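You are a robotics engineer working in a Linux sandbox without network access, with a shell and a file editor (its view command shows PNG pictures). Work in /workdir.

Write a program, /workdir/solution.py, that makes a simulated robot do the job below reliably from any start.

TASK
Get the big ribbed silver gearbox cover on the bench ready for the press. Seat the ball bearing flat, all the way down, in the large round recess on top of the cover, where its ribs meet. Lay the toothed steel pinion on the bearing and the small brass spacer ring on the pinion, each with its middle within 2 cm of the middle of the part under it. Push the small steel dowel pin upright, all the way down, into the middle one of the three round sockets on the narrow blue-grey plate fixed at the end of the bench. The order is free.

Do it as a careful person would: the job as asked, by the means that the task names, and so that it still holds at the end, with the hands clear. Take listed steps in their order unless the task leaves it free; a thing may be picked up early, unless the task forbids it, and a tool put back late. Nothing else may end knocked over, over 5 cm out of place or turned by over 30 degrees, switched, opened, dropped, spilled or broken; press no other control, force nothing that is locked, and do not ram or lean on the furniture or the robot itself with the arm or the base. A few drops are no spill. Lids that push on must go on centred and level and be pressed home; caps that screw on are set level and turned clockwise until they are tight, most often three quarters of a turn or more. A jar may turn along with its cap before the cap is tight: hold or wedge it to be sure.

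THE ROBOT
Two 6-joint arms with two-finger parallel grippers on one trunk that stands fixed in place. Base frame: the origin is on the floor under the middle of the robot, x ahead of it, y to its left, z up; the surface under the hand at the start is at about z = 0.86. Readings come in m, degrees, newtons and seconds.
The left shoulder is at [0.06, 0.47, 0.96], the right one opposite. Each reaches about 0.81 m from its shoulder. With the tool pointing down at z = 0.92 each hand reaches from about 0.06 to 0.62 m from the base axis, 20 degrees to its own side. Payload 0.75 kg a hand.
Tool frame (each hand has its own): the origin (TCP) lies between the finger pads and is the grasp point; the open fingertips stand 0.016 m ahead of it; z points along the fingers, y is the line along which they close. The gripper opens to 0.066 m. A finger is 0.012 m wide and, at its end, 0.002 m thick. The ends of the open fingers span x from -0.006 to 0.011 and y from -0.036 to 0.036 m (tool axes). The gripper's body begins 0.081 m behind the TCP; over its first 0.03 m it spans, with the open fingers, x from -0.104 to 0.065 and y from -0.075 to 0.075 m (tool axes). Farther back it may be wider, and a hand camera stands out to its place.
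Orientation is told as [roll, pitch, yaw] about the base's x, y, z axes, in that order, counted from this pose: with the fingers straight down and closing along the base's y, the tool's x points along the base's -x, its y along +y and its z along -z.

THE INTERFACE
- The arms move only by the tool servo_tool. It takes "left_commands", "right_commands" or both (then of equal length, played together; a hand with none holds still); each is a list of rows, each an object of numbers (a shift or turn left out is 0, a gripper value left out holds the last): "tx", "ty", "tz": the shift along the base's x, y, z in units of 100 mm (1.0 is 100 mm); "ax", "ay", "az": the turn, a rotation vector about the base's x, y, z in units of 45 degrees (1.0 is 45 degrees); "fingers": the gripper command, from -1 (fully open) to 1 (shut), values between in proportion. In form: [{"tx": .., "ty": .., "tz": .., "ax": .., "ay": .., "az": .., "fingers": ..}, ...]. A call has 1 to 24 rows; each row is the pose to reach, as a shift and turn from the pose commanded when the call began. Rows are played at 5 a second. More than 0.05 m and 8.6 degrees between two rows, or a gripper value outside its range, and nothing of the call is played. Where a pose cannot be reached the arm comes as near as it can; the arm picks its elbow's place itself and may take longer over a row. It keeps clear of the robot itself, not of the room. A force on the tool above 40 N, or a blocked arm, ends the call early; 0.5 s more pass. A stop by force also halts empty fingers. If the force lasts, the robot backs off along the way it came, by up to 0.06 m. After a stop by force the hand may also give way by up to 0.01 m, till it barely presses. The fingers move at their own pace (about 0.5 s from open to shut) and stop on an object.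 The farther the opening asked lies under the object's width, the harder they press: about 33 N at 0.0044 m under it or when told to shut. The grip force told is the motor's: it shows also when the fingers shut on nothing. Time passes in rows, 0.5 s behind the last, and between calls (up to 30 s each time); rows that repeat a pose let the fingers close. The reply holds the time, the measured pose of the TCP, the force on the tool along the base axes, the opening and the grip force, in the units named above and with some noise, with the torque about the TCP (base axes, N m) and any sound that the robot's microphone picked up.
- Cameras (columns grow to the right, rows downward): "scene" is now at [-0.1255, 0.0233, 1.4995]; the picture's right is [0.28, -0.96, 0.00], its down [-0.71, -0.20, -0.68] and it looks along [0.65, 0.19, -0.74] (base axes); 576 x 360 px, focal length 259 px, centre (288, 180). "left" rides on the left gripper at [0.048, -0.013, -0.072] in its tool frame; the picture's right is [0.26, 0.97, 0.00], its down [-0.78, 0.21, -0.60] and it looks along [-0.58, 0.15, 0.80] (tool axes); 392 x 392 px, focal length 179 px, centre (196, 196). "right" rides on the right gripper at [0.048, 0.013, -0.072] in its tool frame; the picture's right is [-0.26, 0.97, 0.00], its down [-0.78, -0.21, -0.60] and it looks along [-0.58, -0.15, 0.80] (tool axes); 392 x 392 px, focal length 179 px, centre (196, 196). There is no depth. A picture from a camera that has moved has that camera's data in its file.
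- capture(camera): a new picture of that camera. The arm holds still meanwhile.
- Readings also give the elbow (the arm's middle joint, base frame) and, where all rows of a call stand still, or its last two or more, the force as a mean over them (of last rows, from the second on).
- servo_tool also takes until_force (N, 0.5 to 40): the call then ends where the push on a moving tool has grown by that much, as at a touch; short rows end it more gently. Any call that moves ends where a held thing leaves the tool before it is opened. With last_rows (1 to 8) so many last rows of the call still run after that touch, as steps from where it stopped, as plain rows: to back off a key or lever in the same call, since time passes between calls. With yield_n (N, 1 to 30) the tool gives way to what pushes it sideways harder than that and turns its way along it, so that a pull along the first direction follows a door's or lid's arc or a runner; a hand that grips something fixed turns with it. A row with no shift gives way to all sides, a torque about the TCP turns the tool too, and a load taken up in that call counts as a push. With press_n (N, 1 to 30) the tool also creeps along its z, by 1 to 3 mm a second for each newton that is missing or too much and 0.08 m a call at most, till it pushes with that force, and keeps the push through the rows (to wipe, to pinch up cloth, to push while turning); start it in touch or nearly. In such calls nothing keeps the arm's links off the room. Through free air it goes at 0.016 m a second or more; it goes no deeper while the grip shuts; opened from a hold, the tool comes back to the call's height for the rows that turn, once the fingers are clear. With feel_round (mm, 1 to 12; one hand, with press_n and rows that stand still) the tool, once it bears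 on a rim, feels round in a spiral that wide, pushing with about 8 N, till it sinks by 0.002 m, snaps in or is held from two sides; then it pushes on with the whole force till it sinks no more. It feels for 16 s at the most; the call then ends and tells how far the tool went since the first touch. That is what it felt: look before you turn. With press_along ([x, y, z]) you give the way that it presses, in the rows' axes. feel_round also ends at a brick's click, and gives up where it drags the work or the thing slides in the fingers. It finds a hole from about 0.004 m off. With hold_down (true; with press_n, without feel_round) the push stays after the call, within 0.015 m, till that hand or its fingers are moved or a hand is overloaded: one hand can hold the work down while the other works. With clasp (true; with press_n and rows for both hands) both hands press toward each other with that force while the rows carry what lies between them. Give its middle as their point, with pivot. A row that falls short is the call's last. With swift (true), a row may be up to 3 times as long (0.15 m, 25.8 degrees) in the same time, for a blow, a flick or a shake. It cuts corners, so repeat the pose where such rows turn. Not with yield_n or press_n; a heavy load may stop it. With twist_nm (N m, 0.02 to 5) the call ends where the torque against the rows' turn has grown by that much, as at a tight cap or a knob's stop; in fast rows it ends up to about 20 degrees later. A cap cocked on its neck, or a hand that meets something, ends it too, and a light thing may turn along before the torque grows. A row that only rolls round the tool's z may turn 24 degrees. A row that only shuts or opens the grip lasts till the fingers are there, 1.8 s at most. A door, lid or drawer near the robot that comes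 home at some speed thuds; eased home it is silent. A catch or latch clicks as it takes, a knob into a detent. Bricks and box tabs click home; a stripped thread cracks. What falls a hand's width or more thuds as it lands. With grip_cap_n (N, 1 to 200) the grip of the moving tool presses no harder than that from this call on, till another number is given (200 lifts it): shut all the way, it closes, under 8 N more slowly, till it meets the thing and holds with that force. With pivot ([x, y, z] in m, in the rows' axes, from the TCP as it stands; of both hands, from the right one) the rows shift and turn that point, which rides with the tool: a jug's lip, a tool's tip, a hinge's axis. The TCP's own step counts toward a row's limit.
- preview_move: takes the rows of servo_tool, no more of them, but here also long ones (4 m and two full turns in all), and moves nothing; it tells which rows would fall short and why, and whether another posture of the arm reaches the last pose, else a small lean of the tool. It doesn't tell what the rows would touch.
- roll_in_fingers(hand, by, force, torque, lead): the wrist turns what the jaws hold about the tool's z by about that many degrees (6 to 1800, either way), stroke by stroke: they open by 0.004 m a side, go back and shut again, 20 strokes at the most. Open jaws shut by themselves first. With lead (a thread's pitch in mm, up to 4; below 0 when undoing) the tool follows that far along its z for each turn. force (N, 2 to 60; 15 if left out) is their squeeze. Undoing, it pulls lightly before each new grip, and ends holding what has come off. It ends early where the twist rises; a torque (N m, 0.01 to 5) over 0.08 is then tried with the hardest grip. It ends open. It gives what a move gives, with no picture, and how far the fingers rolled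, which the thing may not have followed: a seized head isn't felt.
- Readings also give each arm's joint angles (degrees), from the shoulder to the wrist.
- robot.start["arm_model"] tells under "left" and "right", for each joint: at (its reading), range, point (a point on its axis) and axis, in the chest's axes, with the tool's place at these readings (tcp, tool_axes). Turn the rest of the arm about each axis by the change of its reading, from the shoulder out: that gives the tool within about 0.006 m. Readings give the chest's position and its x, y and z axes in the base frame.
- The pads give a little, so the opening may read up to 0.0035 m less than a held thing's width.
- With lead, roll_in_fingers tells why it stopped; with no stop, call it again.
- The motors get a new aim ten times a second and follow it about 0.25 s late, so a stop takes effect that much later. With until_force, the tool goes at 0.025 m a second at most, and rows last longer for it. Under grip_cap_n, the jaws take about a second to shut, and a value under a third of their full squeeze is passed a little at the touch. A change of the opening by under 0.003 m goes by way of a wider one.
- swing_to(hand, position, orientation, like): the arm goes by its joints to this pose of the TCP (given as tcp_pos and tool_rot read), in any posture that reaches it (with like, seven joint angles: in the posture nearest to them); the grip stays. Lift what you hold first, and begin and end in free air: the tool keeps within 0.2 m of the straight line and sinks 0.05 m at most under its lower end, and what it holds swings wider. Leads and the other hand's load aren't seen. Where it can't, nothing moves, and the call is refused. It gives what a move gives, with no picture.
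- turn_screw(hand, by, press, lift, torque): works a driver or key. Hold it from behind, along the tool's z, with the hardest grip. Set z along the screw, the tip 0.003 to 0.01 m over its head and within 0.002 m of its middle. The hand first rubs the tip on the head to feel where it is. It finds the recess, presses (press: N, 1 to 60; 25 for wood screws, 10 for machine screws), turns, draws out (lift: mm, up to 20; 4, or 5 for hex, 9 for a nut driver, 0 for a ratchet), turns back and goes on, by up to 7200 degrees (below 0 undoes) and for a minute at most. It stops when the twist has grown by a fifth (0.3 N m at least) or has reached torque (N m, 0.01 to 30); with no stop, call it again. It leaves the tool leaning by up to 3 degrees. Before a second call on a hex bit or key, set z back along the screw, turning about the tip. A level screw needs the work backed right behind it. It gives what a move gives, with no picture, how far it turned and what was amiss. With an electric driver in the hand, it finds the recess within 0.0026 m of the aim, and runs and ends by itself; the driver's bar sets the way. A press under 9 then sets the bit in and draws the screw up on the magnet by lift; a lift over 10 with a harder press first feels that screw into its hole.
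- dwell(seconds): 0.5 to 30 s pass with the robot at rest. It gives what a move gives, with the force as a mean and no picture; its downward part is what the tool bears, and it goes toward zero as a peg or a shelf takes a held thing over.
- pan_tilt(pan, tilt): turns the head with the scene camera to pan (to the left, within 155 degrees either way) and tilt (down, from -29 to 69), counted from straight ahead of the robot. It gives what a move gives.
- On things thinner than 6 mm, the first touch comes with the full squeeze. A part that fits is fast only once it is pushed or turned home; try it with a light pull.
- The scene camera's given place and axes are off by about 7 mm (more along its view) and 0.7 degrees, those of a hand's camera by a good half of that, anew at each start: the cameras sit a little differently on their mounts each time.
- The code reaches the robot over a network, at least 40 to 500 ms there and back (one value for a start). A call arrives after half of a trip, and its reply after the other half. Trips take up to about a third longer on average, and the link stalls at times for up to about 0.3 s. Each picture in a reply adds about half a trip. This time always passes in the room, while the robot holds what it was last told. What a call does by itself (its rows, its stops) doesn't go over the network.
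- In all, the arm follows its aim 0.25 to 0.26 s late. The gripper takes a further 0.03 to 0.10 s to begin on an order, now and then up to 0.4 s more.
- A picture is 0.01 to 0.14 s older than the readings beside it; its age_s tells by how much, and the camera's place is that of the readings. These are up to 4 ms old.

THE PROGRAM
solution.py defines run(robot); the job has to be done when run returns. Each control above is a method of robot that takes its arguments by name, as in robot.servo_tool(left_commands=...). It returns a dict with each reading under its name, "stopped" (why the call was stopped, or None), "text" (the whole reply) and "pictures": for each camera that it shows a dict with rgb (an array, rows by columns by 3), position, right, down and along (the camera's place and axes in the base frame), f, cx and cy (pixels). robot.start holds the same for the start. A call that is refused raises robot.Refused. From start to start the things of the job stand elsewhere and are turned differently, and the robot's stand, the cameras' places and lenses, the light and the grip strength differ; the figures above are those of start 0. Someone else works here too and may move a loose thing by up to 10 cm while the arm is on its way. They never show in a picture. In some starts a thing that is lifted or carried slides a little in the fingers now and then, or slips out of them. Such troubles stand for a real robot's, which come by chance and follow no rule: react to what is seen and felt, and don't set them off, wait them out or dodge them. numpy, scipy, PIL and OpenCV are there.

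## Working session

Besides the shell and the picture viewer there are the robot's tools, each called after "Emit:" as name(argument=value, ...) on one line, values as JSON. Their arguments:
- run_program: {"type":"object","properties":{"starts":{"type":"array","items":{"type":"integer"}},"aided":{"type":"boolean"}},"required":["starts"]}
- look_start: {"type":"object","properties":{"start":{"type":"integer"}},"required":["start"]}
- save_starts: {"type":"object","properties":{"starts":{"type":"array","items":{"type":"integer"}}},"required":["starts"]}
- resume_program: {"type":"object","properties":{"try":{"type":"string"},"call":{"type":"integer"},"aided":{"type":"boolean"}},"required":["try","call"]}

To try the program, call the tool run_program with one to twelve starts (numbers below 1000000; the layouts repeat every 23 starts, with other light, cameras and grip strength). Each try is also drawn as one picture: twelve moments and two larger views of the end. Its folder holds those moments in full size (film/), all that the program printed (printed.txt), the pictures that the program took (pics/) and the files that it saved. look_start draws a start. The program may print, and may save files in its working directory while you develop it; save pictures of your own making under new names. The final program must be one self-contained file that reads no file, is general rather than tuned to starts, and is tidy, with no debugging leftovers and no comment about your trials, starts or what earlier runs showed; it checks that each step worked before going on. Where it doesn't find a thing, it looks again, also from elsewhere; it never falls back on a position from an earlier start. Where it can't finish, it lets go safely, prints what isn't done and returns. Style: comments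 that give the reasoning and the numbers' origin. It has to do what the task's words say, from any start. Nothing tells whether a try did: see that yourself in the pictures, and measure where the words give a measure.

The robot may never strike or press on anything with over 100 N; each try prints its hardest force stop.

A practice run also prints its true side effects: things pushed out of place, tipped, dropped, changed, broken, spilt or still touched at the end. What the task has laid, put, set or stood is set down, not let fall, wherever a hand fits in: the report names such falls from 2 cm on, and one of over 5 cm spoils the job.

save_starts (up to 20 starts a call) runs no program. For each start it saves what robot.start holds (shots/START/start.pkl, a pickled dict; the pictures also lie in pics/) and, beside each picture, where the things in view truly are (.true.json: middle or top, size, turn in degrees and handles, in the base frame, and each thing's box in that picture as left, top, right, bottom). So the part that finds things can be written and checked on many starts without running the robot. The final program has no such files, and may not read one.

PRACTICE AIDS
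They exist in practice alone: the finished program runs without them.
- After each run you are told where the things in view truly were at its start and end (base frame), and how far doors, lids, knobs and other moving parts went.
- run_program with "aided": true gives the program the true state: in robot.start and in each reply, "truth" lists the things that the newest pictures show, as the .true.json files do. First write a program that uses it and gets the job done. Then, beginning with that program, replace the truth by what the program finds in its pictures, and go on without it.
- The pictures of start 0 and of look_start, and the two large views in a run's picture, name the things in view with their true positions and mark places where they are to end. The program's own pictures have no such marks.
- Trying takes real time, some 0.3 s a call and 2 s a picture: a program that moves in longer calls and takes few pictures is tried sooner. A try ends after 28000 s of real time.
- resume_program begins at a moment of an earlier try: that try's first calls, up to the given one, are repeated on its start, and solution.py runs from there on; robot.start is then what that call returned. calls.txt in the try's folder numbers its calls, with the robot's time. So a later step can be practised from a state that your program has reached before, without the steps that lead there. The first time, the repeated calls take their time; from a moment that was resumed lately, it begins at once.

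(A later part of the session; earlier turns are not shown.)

```bash
cd /workdir; ls; wc -l src/*.py dev/*.py; cat dev/build.sh
```

```text
__pycache__
dev
pics
runs
shots
solution.py
src
start0
v
    92 src/1_geometry.py
   150 src/2_shapes.py
   152 src/3_view.py
   280 src/4_arm.py
    67 src/5_plan.py
   446 src/6_job.py
    54 dev/ba1.py
    36 dev/ba2.py
    22 dev/ba3.py
    20 dev/ba4.py
    24 dev/ba5.py
    27 dev/cal.py
    10 dev/cq.py
    14 dev/cv.py
    82 dev/edge.py
    37 dev/ek.py
    25 dev/ek2.py
    39 dev/ek3.py
    16 dev/fing.py
    18 dev/fing2.py
    46 dev/fing3.py
     9 dev/fm.py
    12 dev/fv.py
    56 dev/hook.py
    18 dev/jl.py
    26 dev/kin.py
    14 dev/lay.py
    14 dev/mont.py
    18 dev/p1.py
    12 dev/p2.py
    36 dev/p3.py
    17 dev/pl.py
    18 dev/plot.py
     8 dev/pm.py
    16 dev/pt.py
     8 dev/pv.py
    16 dev/rc.py
    17 dev/sc.py
    10 dev/sv.py
    21 dev/sv2.py
     9 dev/sv3.py
    43 dev/t1.py
    55 dev/t2.py
    55 dev/t3.py
    48 dev/t4.py
     4 dev/t5.py
    25 dev/vis0.py
    44 dev/x0.py
  2286 total
#!/bin/bash
# build.sh            -> clean program; build.sh hook -> with logging; build.sh FILE -> library + FILE + logging
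cd /workdir
if [ -z "$1" ]; then cat src/*.py > solution.py; elif [ "$1" = hook ]; then cat src/*.py dev/hook.py > solution.py; else cat src/*.py $1 dev/hook.py > solution.py; fi
python3 -m py_compile solution.py
```

```bash
cd /workdir; cat src/1_geometry.py src/2_shapes.py src/3_view.py
```

```text
"""Get the gearbox cover ready for the press.

The left arm seats the bearing and lays the pinion and the spacer on it; the
right arm stands the dowel pin in the middle socket.

The arms read a centimetre or more wrong, while the bearing has 0.5 mm of play
and the pin 1 mm.  So the head camera only tells roughly where things are.
All fine work goes by the hand cameras: an edge model of each part is fitted to
the picture, which gives its pose against the fingers seen in the same camera.
Lengths are in metres, except in the tables of the parts' shapes (millimetres).
"""
import itertools

import cv2
import numpy as np

MM = 0.001
DEG = np.pi / 180
UP = np.array([0.0, 0.0, 1.0])
BENCH = 0.86    # height of the bench top, as the robot's description gives it


class Trouble(Exception):
    """A step did not work out; the caller looks again and retries."""


# ---------------------------------------------------------------- geometry

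def turn(vector):
    """Rotation matrix of a rotation vector."""
    return cv2.Rodrigues(np.array(vector, float))[0]


def turn_vector(rotation):
    """Rotation vector of a rotation matrix."""
    skew = (rotation - rotation.T)[[2, 0, 1], [1, 2, 0]] / 2
    sine, cosine = np.linalg.norm(skew), (np.trace(rotation) - 1) / 2
    if sine < 1e-6:
        return skew if cosine > 0 else cv2.Rodrigues(rotation.copy())[0].ravel()
    return skew * np.arctan2(sine, cosine) / sine


def pose(place=(0, 0, 0), rotation=np.eye(3)):
    """4 x 4 pose; rounded axes are squared up."""
    u, _, vt = np.linalg.svd(rotation)
    out = np.eye(4)
    out[:3, :3], out[:3, 3] = u @ vt, place
    return out


inverse = np.linalg.inv


def carry(frame, points):
    """Points given in a frame, told in the frame's parent."""
    return np.asarray(points) @ frame[:3, :3].T + frame[:3, 3]


def raised(frame, height):
    return pose(height * UP) @ frame


def gap(goal, frame):
    """Shift and turn (base axes) that take frame to goal."""
    return np.r_[goal[:3, 3] - frame[:3, 3], turn_vector(goal[:3, :3] @ frame[:3, :3].T)]


def nudged(frame, step):
    """The frame shifted, and turned about its own origin."""
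    return pose(frame[:3, 3] + step[:3], turn(step[3:]) @ frame[:3, :3])


def levelling(axis):
    """The shortest turn that takes an axis straight up."""
    normal = np.cross(axis, UP)
    sine = np.linalg.norm(normal)
    return turn(normal * np.arctan2(sine, axis[2]) / max(sine, 1e-9))


def slant(frame):
    return np.arccos(np.clip(frame[2, 2], -1, 1))


def facing(heading, lean, spin=0.0):
    """Tool axes: fingers down, leaning forward towards heading, spun about their length."""
    return turn(heading * UP) @ turn([0, -lean, 0]) @ np.diag([-1.0, 1, -1]) @ turn(spin * UP)


def wrapped(angle):
    return (angle + np.pi) % (2 * np.pi) - np.pi


# ------------------------------------------------------------------ shapes
# A shape is a table of edge samples: the point, the direction from the bright
# side of the edge to the dark one, and the edge's own direction.  Flat machined
# tops show brighter than the bevels, walls and holes round them, so most edges
# are the borders of top faces.  The sizes were measured on close-up pictures.

DISC, HOLE = 1, -1


def circle(radius, z, kind, x=0.0, y=0.0, span=(0, 360), step=3.0):
    count = max(10, int((span[1] - span[0]) * DEG * radius / step))
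    angle = (span[0] + (np.arange(count) + 0.5) * (span[1] - span[0]) / count) * DEG
    out = np.c_[np.cos(angle), np.sin(angle), np.zeros(count)]
    return np.c_[([x, y, z] + radius * out) * MM, kind * out, np.cross(UP, out)]


def line(start, end, dark, step=3.0):
    run = np.subtract(end, start)
    length = np.linalg.norm(run)
    count = max(3, int(length / step))
    points = start + run * (np.arange(count)[:, None] + 0.5) / count
    return np.c_[points * MM, np.tile(np.r_[dark, run / length], (count, 1))]


RECESS_EDGES = np.vstack([circle(21.8, 0, HOLE), circle(36.95, 12.2, HOLE), circle(43.2, 12.2, DISC)])
BOLT_BOSSES = [(-122.1, -190.3), (-136.0, -60.0), (-133.3, 59.5), (-81.4, 121.0), (-5.2, 145.6),
               (72.4, 125.9), (127.3, 68.3), (143.7, -15.2), (113.8, -89.4)]


def cover_edges():
    """The cover's top, from the middle of the recess's floor."""
    edges = [RECESS_EDGES, circle(12.85, 8.2, HOLE, -84.9, -18.0), circle(17.05, 8.2, DISC, -84.9, -18.0)]
    for x, y in BOLT_BOSSES:
        edges += [circle(11.3, -11.6, DISC, x, y), circle(5.05, -11.6, HOLE, x, y)]
    for x, y in [(-18.4, 106.4), (103.6, -27.9), (-99.7, -70.3), (-74.8, -140.5), (69.2, 82.4)]:
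        edges += [circle(8.6, 8.0, DISC, x, y), circle(3.75, 8.0, HOLE, x, y)]        # inner bosses
    for x, y in [(-27.7, 48.5), (48.5, 27.7), (28.2, -48.3)]:
        edges.append(circle(6.5, 18.5, DISC, x, y))
    # The keyhole-shaped wall round the recess: arcs between those three studs, and three sides.
    for span in [(-120, -75), (-50, 18), (42, 108)]:
        edges += [circle(52.95, 17.05, HOLE, span=span), circle(57.55, 17.05, DISC, span=span)]
    for half, end, out in [(40.4, -119.9, -1), (44.8, -124.5, 1)]:
        edges.append(line((end, -33, 17.05), (end, 33, 17.05), (-out, 0, 0)))
        edges += [line((-108, side * half, 17.05), (-45, side * half, 17.05), (0, side * out, 0))
                  for side in (1, -1)]
    return np.vstack(edges)


def socket_edges(x):
    return np.vstack([circle(19.05, 24, DISC, x, step=2), circle(8.05, 24, HOLE, x, step=2)])


def plate_edges(eye, _up):
    """Three sockets in a row along x, from the floor of the middle one; the plate is darker than the bench."""
    edges = [socket_edges(x) for x in (-65, 0, 65)]
    for side in (1, -1):
        # A side that faces the eye shows down to the bench, any other to the foot of its bevel.
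        zx, zy = np.where(side * eye[:2] / MM > [100, 35], -6, -1)
        edges += [line((side * 100, -28, zx), (side * 100, 28, zx), (-side, 0, 0), 4),
                  line((-92, side * 34.9, zy), (92, side * 34.9, zy), (0, -side, 0), 4)]
    return np.vstack(edges)


def finger_edges(opening):
    """Outline of the black fingers in the tool frame: tip, back edge and front ridge of each."""
    edges = []
    for side in (1, -1):
        def at(x, y, z):
            return x, side * (opening / MM / 2 + y), z
        edges += [line(at(-2, 0, 14.8), at(5, 0, 15.3), (0, 0, -1), 0.6),
                  line(at(-2, 0.3, 12), at(-20.7, 5.5, -40), (1, 0, 0), 1.8),
                  line(at(8.9, 3.1, 14), at(13, 11.1, -5.5), (-1, 0, 0), 1)]
    return np.vstack(edges)


def pin_edges(eye, up):
    """The 12 x 50 mm pin (axis x, from its middle) as seen from eye: a dark outline."""
    eye = eye / MM
    distance = np.hypot(*eye[1:])
    towards = np.arctan2(eye[2], eye[1])
    graze = np.arccos(min(6 / distance, 1))
    edges = []
    for angle in (towards - graze, towards + graze):
        out = np.array([0, np.cos(angle), np.sin(angle)])
        edges.append(line(6 * out - [23, 0, 0], 6 * out + [23, 0, 0], -out, 1.5))
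    for end in (1, -1):
        if end * up[0] > 0.7:   # an end face that looks up shows as a bright disc
            edges.append(PIN_TOP.edges(eye, up)[:, [2, 0, 1, 5, 3, 4, 8, 6, 7]] + np.eye(9)[0] * 25 * end * MM)
            continue
        # An end that faces the eye shows the far half of its rim as outline, the other end the near half.
        angle = towards + np.pi * (end * eye[0] > 25) + np.linspace(-1, 1, 15)
        out = np.c_[np.zeros(15), np.cos(angle), np.sin(angle)]
        edges.append(np.c_[(5.6 * out + [24.3 * end, 0, 0]) * MM, -out - [end, 0, 0], np.cross([1, 0, 0], out)])
    return np.vstack(edges)


def finger_hull(opening, side):
    """Points on the four long edges of one wedge-shaped finger, in the tool frame."""
    back = np.arange(0, 80, 10.0)       # distance from the tip; the slopes are those of finger_edges
    return np.vstack([np.c_[x, side * (opening / MM / 2 + y), 15.5 - back] * MM
                      for x in (-1 - 0.36 * back, 8.6 + 0.21 * back) for y in (0.1 * back, 2.5 + 0.41 * back)])


def block(corners, margin, top):
    """An upright obstacle: a polygon (or line, or point) grown by margin, and the height of its top."""
    return np.c_[corners, np.full(len(corners), top)] * MM, margin * MM


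class Shape:
    def __init__(self, name, edges, level=BENCH, height=0.0, radius=0.0, bore=0.0, brass=False, blocks=()):
        self.name, self.brass, self.blocks = name, brass, blocks
        self.edges = edges if callable(edges) else lambda eye, up: edges
        self.level = level      # height of the shape's origin while it lies on the bench
        self.height, self.radius, self.bore = height * MM, radius * MM, bore * MM

    def hull(self, frame):
        """Points round both ends of a round part."""
        rims = [circle(self.radius / MM + 1, z, DISC, step=8)[:, :3] for z in (0, self.height / MM)]
        points = np.vstack(rims)
        return carry(frame, points[:, [2, 0, 1]] - [self.height / 2, 0, 0] if self is PIN else points)


def ring(name, height, radius, bore, circles, brass=False):
    """A ring-shaped part, from the middle of its underside."""
    edges = np.vstack([circle(r, height, kind, step=2) for r, kind in circles])
    return Shape(name, edges, BENCH, height, radius, bore, brass, [block([(0, 0)], radius, height)])


# The height of the cover and of the plate is the depth of the hole that takes a part.
COVER = Shape("cover", cover_edges(), BENCH + 0.051, height=12.2, blocks=[
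    block(BOLT_BOSSES + [(30, -140), (64, -242), (-55, -240)], 10, -11),    # flange
    block([(0, 0)], 112, 8), block([(-50, -175), (10, -175)], 28, 10),      # ribbed dome, oval collar
    block([(0, 0), (-75, 0)], 55, 18)])                                     # wall round the recess
PLATE = Shape("socket plate", plate_edges, BENCH + 0.008, height=24, blocks=[
    block([(-100, -35), (100, -35), (100, 35), (-100, 35)], 0, 2), block([(-65, 0), (65, 0)], 20, 24)])
PIN = Shape("dowel pin", pin_edges, BENCH + 0.006, height=50, radius=6, blocks=[block([(-22, 0), (22, 0)], 6, 6)])
BEARING = ring("ball bearing", 17, 36, 17.5, [(35.2, DISC), (31.1, HOLE), (22.3, DISC), (18.35, HOLE)])
PINION = ring("pinion", 22, 36, 12.5, [(24.4, HOLE), (19.75, DISC), (13.15, HOLE)])
SPACER = ring("spacer ring", 12, 19, 10.5, [(18.6, DISC), (10.95, HOLE)], brass=True)

PIN_TOP = Shape("pin's top", circle(4.5, 0, DISC, step=0.6), radius=6)

# Features that are quick to search for because they look the same however their owner is turned.
RECESS = Shape("recess", RECESS_EDGES, COVER.level)
SOCKET = Shape("socket", socket_edges(0), PLATE.level)
# From afar the pin is only a bright streak between two dark ones.
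STREAK = Shape("streak", np.vstack([line((-22, side * y, 3), (22, side * y, 3), (0, side * dark, 0), 4)
                                    for side in (1, -1) for y, dark in ((3, 1), (8.5, -1))]), PIN.level)


# ------------------------------------------------------------------ vision

def sample(image, pixels):
    pixels = pixels.astype(np.float32)
    return cv2.remap(image, pixels[..., 0], pixels[..., 1], cv2.INTER_LINEAR)


def camera_pose(picture):
    return pose(picture["position"], np.array([picture[k] for k in ("right", "down", "along")]).T)


def spread(shift, rise, tilt, spin):
    """Covariance of a pose from its standard deviations."""
    return np.diag(np.square([shift, shift, rise, tilt, tilt, spin]))


def lattice(half, step, rises=(0.0,)):
    """Shifts that fill a square or rectangle, ordered in tiles of 5 cm."""
    sides = [np.arange(-(h // step), h // step + 1) * step for h in np.broadcast_to(half, 2)]
    shifts = np.stack(np.meshgrid(*sides, rises), -1).reshape(-1, 3)
    return shifts[np.lexsort(np.floor(shifts[:, :2].T / 0.05))]


class Fit:
    """A shape's pose, its covariance, and how many of the edge samples in view agree with it."""

    def __init__(self, frame, cover, hits, seen):
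        self.pose, self.cover, self.hits = frame, cover, hits
        self.share = hits / max(seen, 1)
        # On the part itself 75 % or more of the samples agree, on anything else under half.
        self.good = self.share > 0.5 and hits > 25


class View:
    """A picture and the pose of the camera that took it."""

    def __init__(self, picture, camera):
        self.camera, self.focal = camera, picture["f"]
        self.middle = np.array([picture["cx"], picture["cy"]]) - 0.5    # pixel centres are whole numbers here
        # Bench and cover are grey and fill most of a picture: balanced on them, any light gives the same colours.
        rgb = picture["rgb"].astype(np.float32)
        light = rgb.sum(2)
        rgb *= 170 / np.median(rgb[light >= np.percentile(light, 60)], 0)
        red, green, blue = np.moveaxis(rgb, 2, 0)
        self.grey = 0.3 * red + 0.59 * green + 0.11 * blue
        self.yellow = 0.7 * red + 0.3 * green - blue    # singles out brass, but its edges are less sharp
        self.hidden = np.zeros(light.shape, bool)
        self.hidden[:3] = self.hidden[-3:] = self.hidden[:, :3] = self.hidden[:, -3:] = True
        self.gradients = {}

    def hide(self, points):
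        """Leave what the hull of some points covers out of later fits."""
        pixels = np.clip(self.project(points), -2000, 2000).astype(np.int32)
        mask = cv2.fillConvexPoly(np.zeros(self.hidden.shape, np.uint8), cv2.convexHull(pixels), 1)
        self.hidden |= cv2.dilate(mask, np.ones((5, 5))) > 0
        self.gradients = {}

    def project(self, points):
        local = (points - self.camera[:3, 3]) @ self.camera[:3, :3]
        return local[..., :2] / np.maximum(local[..., 2:], 0.005) * self.focal + self.middle

    def blocked(self, pixels):
        column, row = np.clip(np.round(pixels), 0, np.array(self.hidden.shape[::-1]) - 1).astype(int).T
        return self.hidden[row, column]

    def edges(self, shape, frame):
        return shape.edges((self.camera[:3, 3] - frame[:3, 3]) @ frame[:3, :3], frame[2, :3])

    def outline(self, edges, frame):
        """The edge samples in the picture, and the picture's normals towards their dark sides."""
        points = carry(frame, edges[:, :3])
        pixels = self.project(points)
        dark, along = (self.project(points + 1e-4 * edges[:, k:k + 3] @ frame[:3, :3].T) - pixels for k in (3, 6))
        normals = np.c_[-along[:, 1], along[:, 0]]
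        normals *= (np.sign((normals * dark).sum(1)) / (np.linalg.norm(normals, axis=1) + 1e-12))[:, None]
        return pixels, normals

    def nearest_edges(self, image, pixels, normals, reach):
        """Along each normal the best fall in brightness: its distance, its weight, and whether it is in view."""
        steps = np.arange(-reach - 1, reach + 1.01, 0.5)
        profile = sample(image, pixels[:, None] + steps[:, None] * normals[:, None])
        fall, steps = profile[:, :-2] - profile[:, 2:], steps[2:-2]
        before, here, after = fall[:, :-2], fall[:, 1:-1], fall[:, 2:]
        peak = (here >= before) & (here > after)
        # Past a clear contrast, being near counts for more than being strong.
        merit = peak * np.minimum(here, 25 + 0.2 * here) * np.exp(-0.5 * (steps / reach) ** 2)
        best = np.arange(len(pixels)), merit.argmax(1)
        bend = np.minimum(before[best] - 2 * here[best] + after[best], -1e-3)
        distance = steps[best[1]] + np.clip(0.25 * (before[best] - after[best]) / bend, -0.5, 0.5)
        seen = ~self.blocked(pixels) & ~self.blocked(pixels + distance[:, None] * normals)
        return distance, (seen & peak[best]) * np.clip((here[best] - 3) / 15, 0, 1), seen

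    def fit(self, shape, frame, expected, prior, reaches):
        """Move a shape from frame till its edges lie on the picture's.  prior: covariance of the expected pose."""
        image = cv2.GaussianBlur(self.grey + 0.8 * self.yellow * shape.brass, (0, 0), 0.6)
        stiffness = inverse(prior)
        for reach in reaches:
            edges = self.edges(shape, frame)
            pixels, normals = self.outline(edges, frame)
            distance, weight, seen = self.nearest_edges(image, pixels, normals, reach)
            found = pixels + distance[:, None] * normals
            if shape.brass:     # a steel hub of the same size does not count
                weight *= sample(self.yellow, (found - 2 * normals)[None])[0] > 30
            for width in (reach / 2, reach / 3, reach / 4, reach / 4):
                points = carry(frame, edges[:, :3])
                miss = ((found - self.project(points)) * normals).sum(1)
                local = (points - self.camera[:3, 3]) @ self.camera[:3, :3]
                depth = np.maximum(local[:, 2:], 0.005)
                slope = np.c_[normals, -(normals * local[:, :2]).sum(1, keepdims=True) / depth]
                slope = slope * self.focal / depth @ self.camera[:3, :3].T
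                jacobian = np.c_[slope, np.cross(points - frame[:3, 3], slope)]
                # Samples scatter by 0.3 px, but neighbours err together, so each counts as 0.7 px.
                trust = weight / (1 + (miss / width) ** 2) ** 2 / 0.7 ** 2
                cover = inverse(jacobian.T @ (jacobian * trust[:, None]) + stiffness)
                frame = nudged(frame, cover @ (jacobian.T @ (trust * miss) + stiffness @ gap(expected, frame)))
        return Fit(frame, cover, int(((weight > 0.2) & (np.abs(miss) < 0.8)).sum()), int(seen.sum()))

    def scores(self, shape, frame, shifts, blur, samples):
        """For each shift of the shape, how well the picture's gradients agree with its edges (1 at best)."""
        if (shape.brass, blur) not in self.gradients:
            smooth = cv2.GaussianBlur(self.yellow if shape.brass else self.grey, (0, 0), blur)
            gradient = np.dstack([cv2.Sobel(smooth, -1, 1, 0), cv2.Sobel(smooth, -1, 0, 1)]) / 8
            gradient *= (~self.hidden / (np.linalg.norm(gradient, axis=2) + 4))[..., None]
            self.gradients[shape.brass, blur] = gradient
        out = []
        for part in np.array_split(shifts, len(shifts) // 600 + 1):     # the outline changes little within a part
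            middle = pose(part.mean(0)) @ frame
            edges = self.edges(shape, middle)
            edges = edges[np.linspace(0, len(edges) - 1, min(samples, len(edges))).astype(int)]
            pixels = self.project(carry(frame, edges[:, :3]) + part[:, None])
            agreement = sample(self.gradients[shape.brass, blur], pixels) * self.outline(edges, middle)[1]
            out.append(-agreement.sum(2).mean(1))
        return np.concatenate(out)

    def search(self, shape, frames, shifts, count=3, apart=0.006, blur=1.2, samples=100):
        """The best few poses of a shape among all shifts of all frames, with their scores."""
        table = np.array([self.scores(shape, frame, shifts, blur, samples) for frame in frames])
        scores, best = table.max(0), []
        for _ in range(count):
            at = scores.argmax()
            best.append((scores[at], pose(shifts[at]) @ frames[table[:, at].argmax()]))
            scores[np.linalg.norm(shifts[:, :2] - shifts[at, :2], axis=1) < apart] = -1
        return best

    def best_fit(self, shape, expected, prior, shifts, turns=(np.zeros(3),)):
        """Search among shifts and turns of the expected pose, and fit the best candidates."""
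        reaches = (5, 3, 2, 2, 1.5) if shape.radius else (8, 6, 4, 3, 2, 2, 1.5)    # big things start farther off
        frames = [nudged(expected, np.r_[0, 0, 0, vector]) for vector in turns]
        fits = [self.fit(shape, frame, expected, prior, reaches) for _, frame in self.search(shape, frames, shifts)]
        return max(fits, key=lambda fit: fit.hits * fit.share)
```

```bash
cd /workdir; cat src/4_arm.py src/5_plan.py
```

```text
# -------------------------------------------------------------------- arms

JOINTS = [0, 1, 3, 4, 5, 6]     # the third of the seven readings belongs to no joint
# Friction makes each joint trail its command by this much before it moves at all, and a
# small move misses by about JITTER (both measured with slow ramps to and fro).
PLAY = np.array([0.17, 1.15, 0.6, 0.2, 0.2, 0.3]) * DEG
JITTER = np.array([0.05, 0.12, 0.15, 0.1, 0.1, 0.1]) * DEG
FULL_OPENING = 0.066
TIP = np.array([3.6, 0, 15.3]) * MM     # middle of the fingertips' end edges in the tool frame
TIP_HALF_WIDTH = 5 * MM


def tool_at(tip, rotation):
    """The tool pose whose fingertips' lowest corner is level with tip, their middle over it."""
    middle = np.add(tip, TIP_HALF_WIDTH * abs(rotation[2, 0]) * UP)
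    return pose(middle - rotation @ TIP, rotation)


def holding(held, place, rotation):
    """The tool pose, turned about as given, that has a frame held in the fingers level at place."""
    rotation = levelling(rotation @ held[:3, 2]) @ rotation
    return pose(place - rotation @ held[:3, 3], rotation)


class Arm:
    """One arm and its camera.  Poses are true ones: the readings plus joint offsets learnt from pictures."""

    def __init__(self, robot, side):
        self.robot, self.side = robot, side
        start = robot.start
        model = start["arm_model"][side]
        chest = pose(start["chest position"], np.array(start["chest axes"]).T)
        self.home = np.array(model["at"])[JOINTS] * DEG
        self.limits = np.array(model["range"])[JOINTS].T * DEG
        self.points = carry(chest, model["point"])[JOINTS]
        axes = np.array(model["axis"])[JOINTS] @ chest[:3, :3].T
        self.axes = axes / np.linalg.norm(axes, axis=1)[:, None]
        self.home_tool = chest @ pose(model["tcp"], np.array(model["tool_axes"]).T)
        self.shoulder = self.points[1]
        self.joints = self.home.copy()
        self.slack = np.zeros(6)                    # each command's lead, from the middle of its joint's play
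        self.offsets = np.zeros(6)
        self.doubt = np.diag(np.square([1.5, 2.5, 2.5, 2.5, 2.5, 2.0])) * DEG ** 2   # 2 to 6 degrees in all
        self.opening = start[side + "_grip_width"]
        self.stopped = None
        self.load = None                            # the part in the fingers
        self.taken = self.held = None               # its pose in the tool frame: as it was taken, and as last seen
        self.outward = 1 if side == "left" else -1
        self.rest = pose([0.3, 0.1 + 0.5 * self.outward, 1.1], facing(0, 0))    # clear of the head's view
        self.command = pose(self.home_tool[:3, 3], facing(0, 0))    # the tool starts out told to point down
        self.told_mount = inverse(self.home_tool) @ camera_pose(start["pictures"][side])
        self.mount = self.told_mount

    # Kinematics.

    def forward(self, joints):
        """Tool pose and Jacobian."""
        frame, axes, points = np.eye(4), [], []
        for axis, point, angle in zip(self.axes, self.points, joints - self.home):
            axes.append(frame[:3, :3] @ axis)
            points.append(carry(frame, point))
            step = np.eye(4)
            step[:3, :3] = turn(axis * angle)
            step[:3, 3] = point - step[:3, :3] @ point
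            frame = frame @ step
        frame = frame @ self.home_tool
        return frame, np.r_[np.cross(axes, frame[:3, 3] - np.array(points)).T, np.transpose(axes)]

    def jacobian_at(self, point):
        frame, jacobian = self.forward(self.joints + self.offsets)
        jacobian[:3] += np.cross(jacobian[3:].T, point - frame[:3, 3]).T
        return jacobian

    def solve(self, goal, joints):
        for _ in range(60):
            frame, jacobian = self.forward(joints)
            miss = gap(goal, frame)
            if np.abs(miss).max() < 1e-6:
                return joints
            step = np.linalg.solve(jacobian.T @ jacobian + 1e-6 * np.eye(6), jacobian.T @ miss)
            joints = joints + step * min(1, 0.3 / np.abs(step).max())
        return None

    def posture(self, goal, spare=0.0):
        """Joint readings for a tool pose, elbow up, wrist down and spare short of every limit; else None."""
        wrist = carry(goal @ inverse(self.home_tool), self.points[4])
        if np.linalg.norm(wrist - self.shoulder) > 0.62:    # upper arm and forearm together
            return None
        # The elbow stays bent by 38 degrees or more: on a straighter arm the joints' friction
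        # reads as up to 30 N and can trip the 40 N stop.
        low = np.maximum(self.limits[0] + 4 * DEG, np.array([-180, -180, 38, -100, 8, -180]) * DEG)
        high = np.minimum(self.limits[1] - 4 * DEG, np.array([180, 180, 180, 100, 180, 180]) * DEG)
        waist = self.home[0] + self.axes[0, 2] * wrapped(self.heading(goal[:3, 3]) - self.heading(self.points[4]))
        seeds = [np.r_[waist, np.array([10, 90, 0, 60, spin]) * DEG] for spin in (0, 120, -120)]
        for seed in [self.joints + self.offsets] + seeds:
            joints = self.solve(goal, seed)
            if joints is not None:
                joints = wrapped(joints - self.offsets)
                if (joints > low + spare).all() and (joints < high - spare).all():
                    return joints
        return None

    def leaning(self, goal):
        """goal, leant about the fingertips by as little as brings it within reach."""
        tip = carry(goal, TIP)
        across = turn(self.heading(tip) * UP)[:, 1]
        for angle in sorted(range(-48, 49, 4), key=abs):
            frame = pose(tip, turn(angle * DEG * across) @ goal[:3, :3]) @ pose(-TIP)
            if self.posture(frame, DEG) is not None:
                return frame
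        raise Trouble(f"the {self.side} arm does not reach {np.round(tip, 2)}")

    def heading(self, place):
        return np.arctan2(place[1] - self.shoulder[1], place[0] - self.shoulder[0])

    @property
    def tool(self):
        return self.forward(self.joints + self.offsets)[0]

    @property
    def tip(self):
        return carry(self.tool, TIP)

    # Readings and pictures.

    def note(self, joints, commanded=0.0):
        """Take new joint readings, and keep track of how far the commands lead them."""
        self.slack = self.slack + commanded - (joints - self.joints)
        self.joints = joints

    def read(self, reply, commanded=0.0):
        """Joint angles are rounded to 0.1 degree, so the finer TCP reading polishes them."""
        joints = np.array(reply[self.side + "_joint angles"])[JOINTS] * DEG
        frame, jacobian = self.forward(joints)
        slope = jacobian[:3]
        miss = reply[self.side + "_tcp_pos"] - frame[:3, 3]
        joints += slope.T @ np.linalg.solve(slope @ slope.T + (0.15 * MM / (0.04 * DEG)) ** 2 * np.eye(3), miss)
        self.note(joints, commanded)
        self.opening = reply[self.side + "_grip_width"]
        self.stopped = reply["stopped"]
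        if self.stopped:    # a stop sets the command to where the tool is
            self.command, self.slack = self.forward(joints)[0], np.zeros(6)

    def picture(self):
        picture = self.robot.capture(camera=self.side)["pictures"][self.side]
        joints = self.solve(camera_pose(picture) @ inverse(self.told_mount), self.joints)
        if joints is not None:
            self.note(joints)
        return picture

    def look(self):
        picture = self.picture()
        view = View(picture, self.tool @ self.mount)
        for side in (1, -1):
            view.hide(carry(self.tool, finger_hull(self.opening, side)))
        return view

    def calibrate(self, picture):
        """Find how the camera truly sits (up to 10 mm off) from the outline of the open fingers."""
        view = View(picture, self.told_mount)
        view.grey = np.minimum(view.grey, 70)   # black fingers against anything brighter
        fingers = Shape("fingers", finger_edges(self.opening))
        shifts = lattice(0.0141, MM, np.arange(-14, 15) * MM)
        frame = view.search(fingers, [pose()], shifts, count=1, blur=1.5, samples=60)[0][1]
        fit = view.fit(fingers, frame, pose(), spread(4 * MM, 4 * MM, 0.35 * DEG, 0.35 * DEG), (4, 3, 2, 2, 1.5))
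        self.mount = inverse(fit.pose) @ self.told_mount
        return fit.share > 0.7

    def doubt_at(self, point):
        """Covariance of the pose in which the camera shows a thing at point; the arm also flexes a little."""
        jacobian = self.jacobian_at(point)
        return jacobian @ self.doubt @ jacobian.T + spread(1.5 * MM, 1.5 * MM, 0.25 * DEG, 0.25 * DEG)

    def learn(self, view, fit, level):
        """A thing that lies flat at a known height shows the error of the joint offsets (a Kalman step)."""
        told = np.ix_([2, 3, 4], [2, 3, 4])
        place = fit.pose[:3, 3]
        miss = np.r_[level - place[2], turn_vector(levelling(fit.pose[:3, 2]))[:2]]
        before = self.doubt_at(place)[told]
        gain = self.doubt @ self.jacobian_at(place)[2:5].T @ inverse(before)
        self.offsets = self.offsets + gain @ miss
        self.doubt = self.doubt - gain @ (before - fit.cover[told]) @ gain.T + (0.15 * DEG) ** 2 * np.eye(6)
        camera = self.tool @ self.mount
        fit.pose, view.camera = camera @ inverse(view.camera) @ fit.pose, camera

    # Motion.

    def send(self, rows, **options):
        try:
            return self.robot.servo_tool(**{self.side + "_commands": rows}, **options)
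        except self.robot.Refused as refusal:
            raise Trouble(f"the {self.side} arm refused a move: {refusal}") from None

    def drive(self, path, hold=2, press=False):
        """Follow joint readings, each command led by its joint's play, and end in the middle of the play.

        With press the commands stay where they got to, so the tool goes on pushing at what it met.
        """
        last = self.joints
        commands, slack = [last + self.slack], self.slack * press
        for joints in path:
            slack = np.where(np.abs(joints - last) > 1e-5, PLAY * np.sign(joints - last), slack)
            commands.append(joints + slack)
            last = joints
        commands += [commands[-1]] * hold + [last] * (not press)
        rows = commands[:1]
        for command in commands[1:]:    # a row may be 0.05 m and 8.6 degrees long
            step = gap(self.forward(command)[0], self.forward(rows[-1])[0])
            count = int(max(np.linalg.norm(step[:3]) / 0.044, np.linalg.norm(step[3:]) / (7.8 * DEG))) + 1
            rows += list(np.linspace(rows[-1], command, count + 1)[1:])
        # Gravity leaves the tool short of its command; that sag is kept, and swings round with the waist.
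        sag = gap(self.command, self.forward(rows[0])[0]).reshape(2, 3)
        aims = [nudged(self.forward(row)[0], (sag @ turn(self.axes[0] * (row - rows[0])[0]).T).ravel())
                for row in rows]
        for first in range(0, len(rows) - 1, 24):
            end = min(first + 24, len(rows) - 1)
            steps = [gap(aim, self.command) / np.repeat([0.1, 45 * DEG], 3) for aim in aims[first + 1:end + 1]]
            reply = self.send([dict(zip(("tx", "ty", "tz", "ax", "ay", "az"), step.tolist())) for step in steps])
            self.command = aims[end]
            self.read(reply, rows[end] - rows[first])
            if self.stopped:
                return
        if not press:   # each joint stood at the end of its play, wherever sag had put that
            self.slack = np.zeros(6)

    def move(self, *goals, speed=0.15, **options):
        """Go through tool poses, turning the joints evenly between them and easing in and out."""
        stops = [self.joints]
        for goal in goals:
            stops.append(self.posture(goal))
            if stops[-1] is None:
                raise Trouble(f"the {self.side} arm does not reach {np.round(goal[:3, 3], 2)}")
        steps = [gap(self.forward(b)[0], self.forward(a)[0]) for a, b in zip(stops, stops[1:])]
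        seconds = np.cumsum([0] + [max(np.linalg.norm(step[:3]) / speed, np.abs(b - a).max() / (30 * DEG), 0.01)
                                   for step, a, b in zip(steps, stops, stops[1:])])
        share = np.linspace(0, 1, int(seconds[-1] * 6) + 3)[1:]
        times = seconds[-1] * (share - 0.4 * np.sin(2 * np.pi * share) / (2 * np.pi))
        self.drive(np.array([np.interp(times, seconds, column) for column in np.transpose(stops)]).T, **options)
        if self.stopped:
            raise Trouble(f"the {self.side} arm was stopped: {self.stopped}")

    def trim(self, goal, point=TIP, across=0.5 * MM, height=MM, tilt=DEG, tries=8):
        """Bring a point of the tool to its place at goal, moving as few of the sticky joints as will do."""
        weight = 1 / np.array([across, across, height, tilt, tilt, 3 * tilt])
        for _ in range(tries):
            here = self.tool @ pose(point)
            miss = weight * gap(goal @ pose(point), here)
            if np.abs(miss).max() < 1:
                return
            slope = weight[:, None] * self.jacobian_at(here[:3, 3])
            options = []
            for chosen in itertools.product((0, 1), repeat=6):
                part = slope * chosen
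                step = np.linalg.solve(part.T @ part + np.eye(6) / (10 * DEG) ** 2, part.T @ miss)
                options.append((np.sum((miss - part @ step) ** 2) + np.sum((part * JITTER) ** 2), step))
            step = min(options, key=lambda option: option[0])[1]
            if not step.any():
                return
            self.drive([self.joints + step / 2, self.joints + step], hold=3)

    def sink(self, depth):
        """Push the hand down by the shoulder alone: friction locks the other joints, so it keeps its line."""
        step = np.eye(6)[1] * -depth / self.jacobian_at(self.tip)[2, 1]
        shares = np.linspace(0, 1, int(abs(depth) / (3 * MM)) + 3)[1:]
        self.drive([self.joints + share * step for share in shares], press=True)

    def swing(self, shift):
        """Push the hand sideways by the waist alone."""
        slope = self.jacobian_at(self.tip)[:3, 0]
        step = np.eye(6)[0] * (shift @ slope) / (slope @ slope)
        self.drive([self.joints + step / 2, self.joints + step], press=True)

    def ease(self):
        """Stop pushing, without moving."""
        self.drive([], hold=1)

    def grip(self, opening, rows=5):
        self.read(self.send([{"fingers": 1 - 2 * opening / FULL_OPENING}] * rows))


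# ---------------------------------------------------------------- planning

# The front of the gripper's body in the tool frame, as the robot's description gives it.
BODY = np.array(list(itertools.product(np.linspace(-104, 65, 9), np.linspace(-75, 75, 9), (-81, -111)))) * MM


def hand_points(opening):
    return np.vstack([BODY, finger_hull(opening, 1), finger_hull(opening, -1)])


def room(points, things):
    """How far each point is from the nearest of some things, given as {shape: pose}; below 0 inside."""
    least = np.full(len(points), np.inf)
    for shape, frame in things.items():
        for corners, margin in shape.blocks:
            corners = carry(frame, corners)
            rays = points[:, None, :2] - corners[:, :2]
            sides = np.roll(corners[:, :2], -1, 0) - corners[:, :2]
            along = np.clip((rays * sides).sum(2) / ((sides ** 2).sum(1) + 1e-12), 0, 1)
            beside = np.linalg.norm(rays - along[..., None] * sides, axis=2).min(1)
            bearings = np.arctan2(rays[..., 1], rays[..., 0])
            if len(corners) > 2:    # from inside a polygon its corners go once round
                beside[np.abs(wrapped(bearings - np.roll(bearings, 1, 1)).sum(1)) > np.pi] = 0
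            least = np.minimum(least, np.maximum(beside - margin, points[:, 2] - corners[:, 2].max()))
    return least


class Grasp:
    """The tool's pose in a part's frame, how deep the tips go, and the opening before and after closing."""

    def __init__(self, tip, rotation, depth, opening, width):
        self.tool = tool_at(tip * MM, rotation)
        self.depth, self.opening, self.width = depth * MM, opening * MM, width * MM


# Bearing and pinion are wider than the gripper opens, so one finger goes into the bore and the two
# pinch the wall.  Lean (degrees), depth, opening, and the width that the gripper then reads (mm).
RING_GRASPS = {BEARING: (20, 10, 34, 20), PINION: (15, 9, 38, 25.5), SPACER: (25, 10, 60, 35)}


def ring_grasps(shape, heading, outward):
    """Ways to take a ring, the best first.  The wall taken is the one that leaves the ring in the camera's view."""
    lean, depth, opening, width = RING_GRASPS[shape]
    middle = (shape.radius + shape.bore) / 2 / MM
    walls = [0] if shape is SPACER else [-outward * middle, outward * middle]
    for wall, swing, extra in itertools.product(walls, (0, -20, 20, -40, 40, -65, 65, -90, 90), (0, 5, 10)):
        rotation = facing(heading + swing * DEG, (lean + extra) * DEG)
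        yield Grasp((shape.height / MM - depth) * UP + wall * rotation[:, 1], rotation, depth, opening, width)


def pin_grasps():
    """Ways to take the lying pin by one end, so that it can be stood up.

    The fingers lean 40 degrees along it; spun half a turn they then hold it upright at a lean of 50,
    with the camera looking down into the socket.
    """
    for lean, opening, end in itertools.product((40, 35, 45), (34, 24), (1, -1)):
        yield Grasp(np.array([-13 * end, 0, -6]), facing(np.pi * (end < 0), lean * DEG), 12, opening, 10)


def spare_pin_grasps():
    """Ways to take the pin just to move it: across its middle, or by its two end faces."""
    for lean, (azimuth, opening, width) in itertools.product(
            (10, 0, 20, 30, 40), ((0, 30, 10), (180, 30, 10), (90, 66, 48), (-90, 66, 48))):
        yield Grasp(np.array([0, 0, -6]), facing(azimuth * DEG, lean * DEG), 12, opening, width)
```

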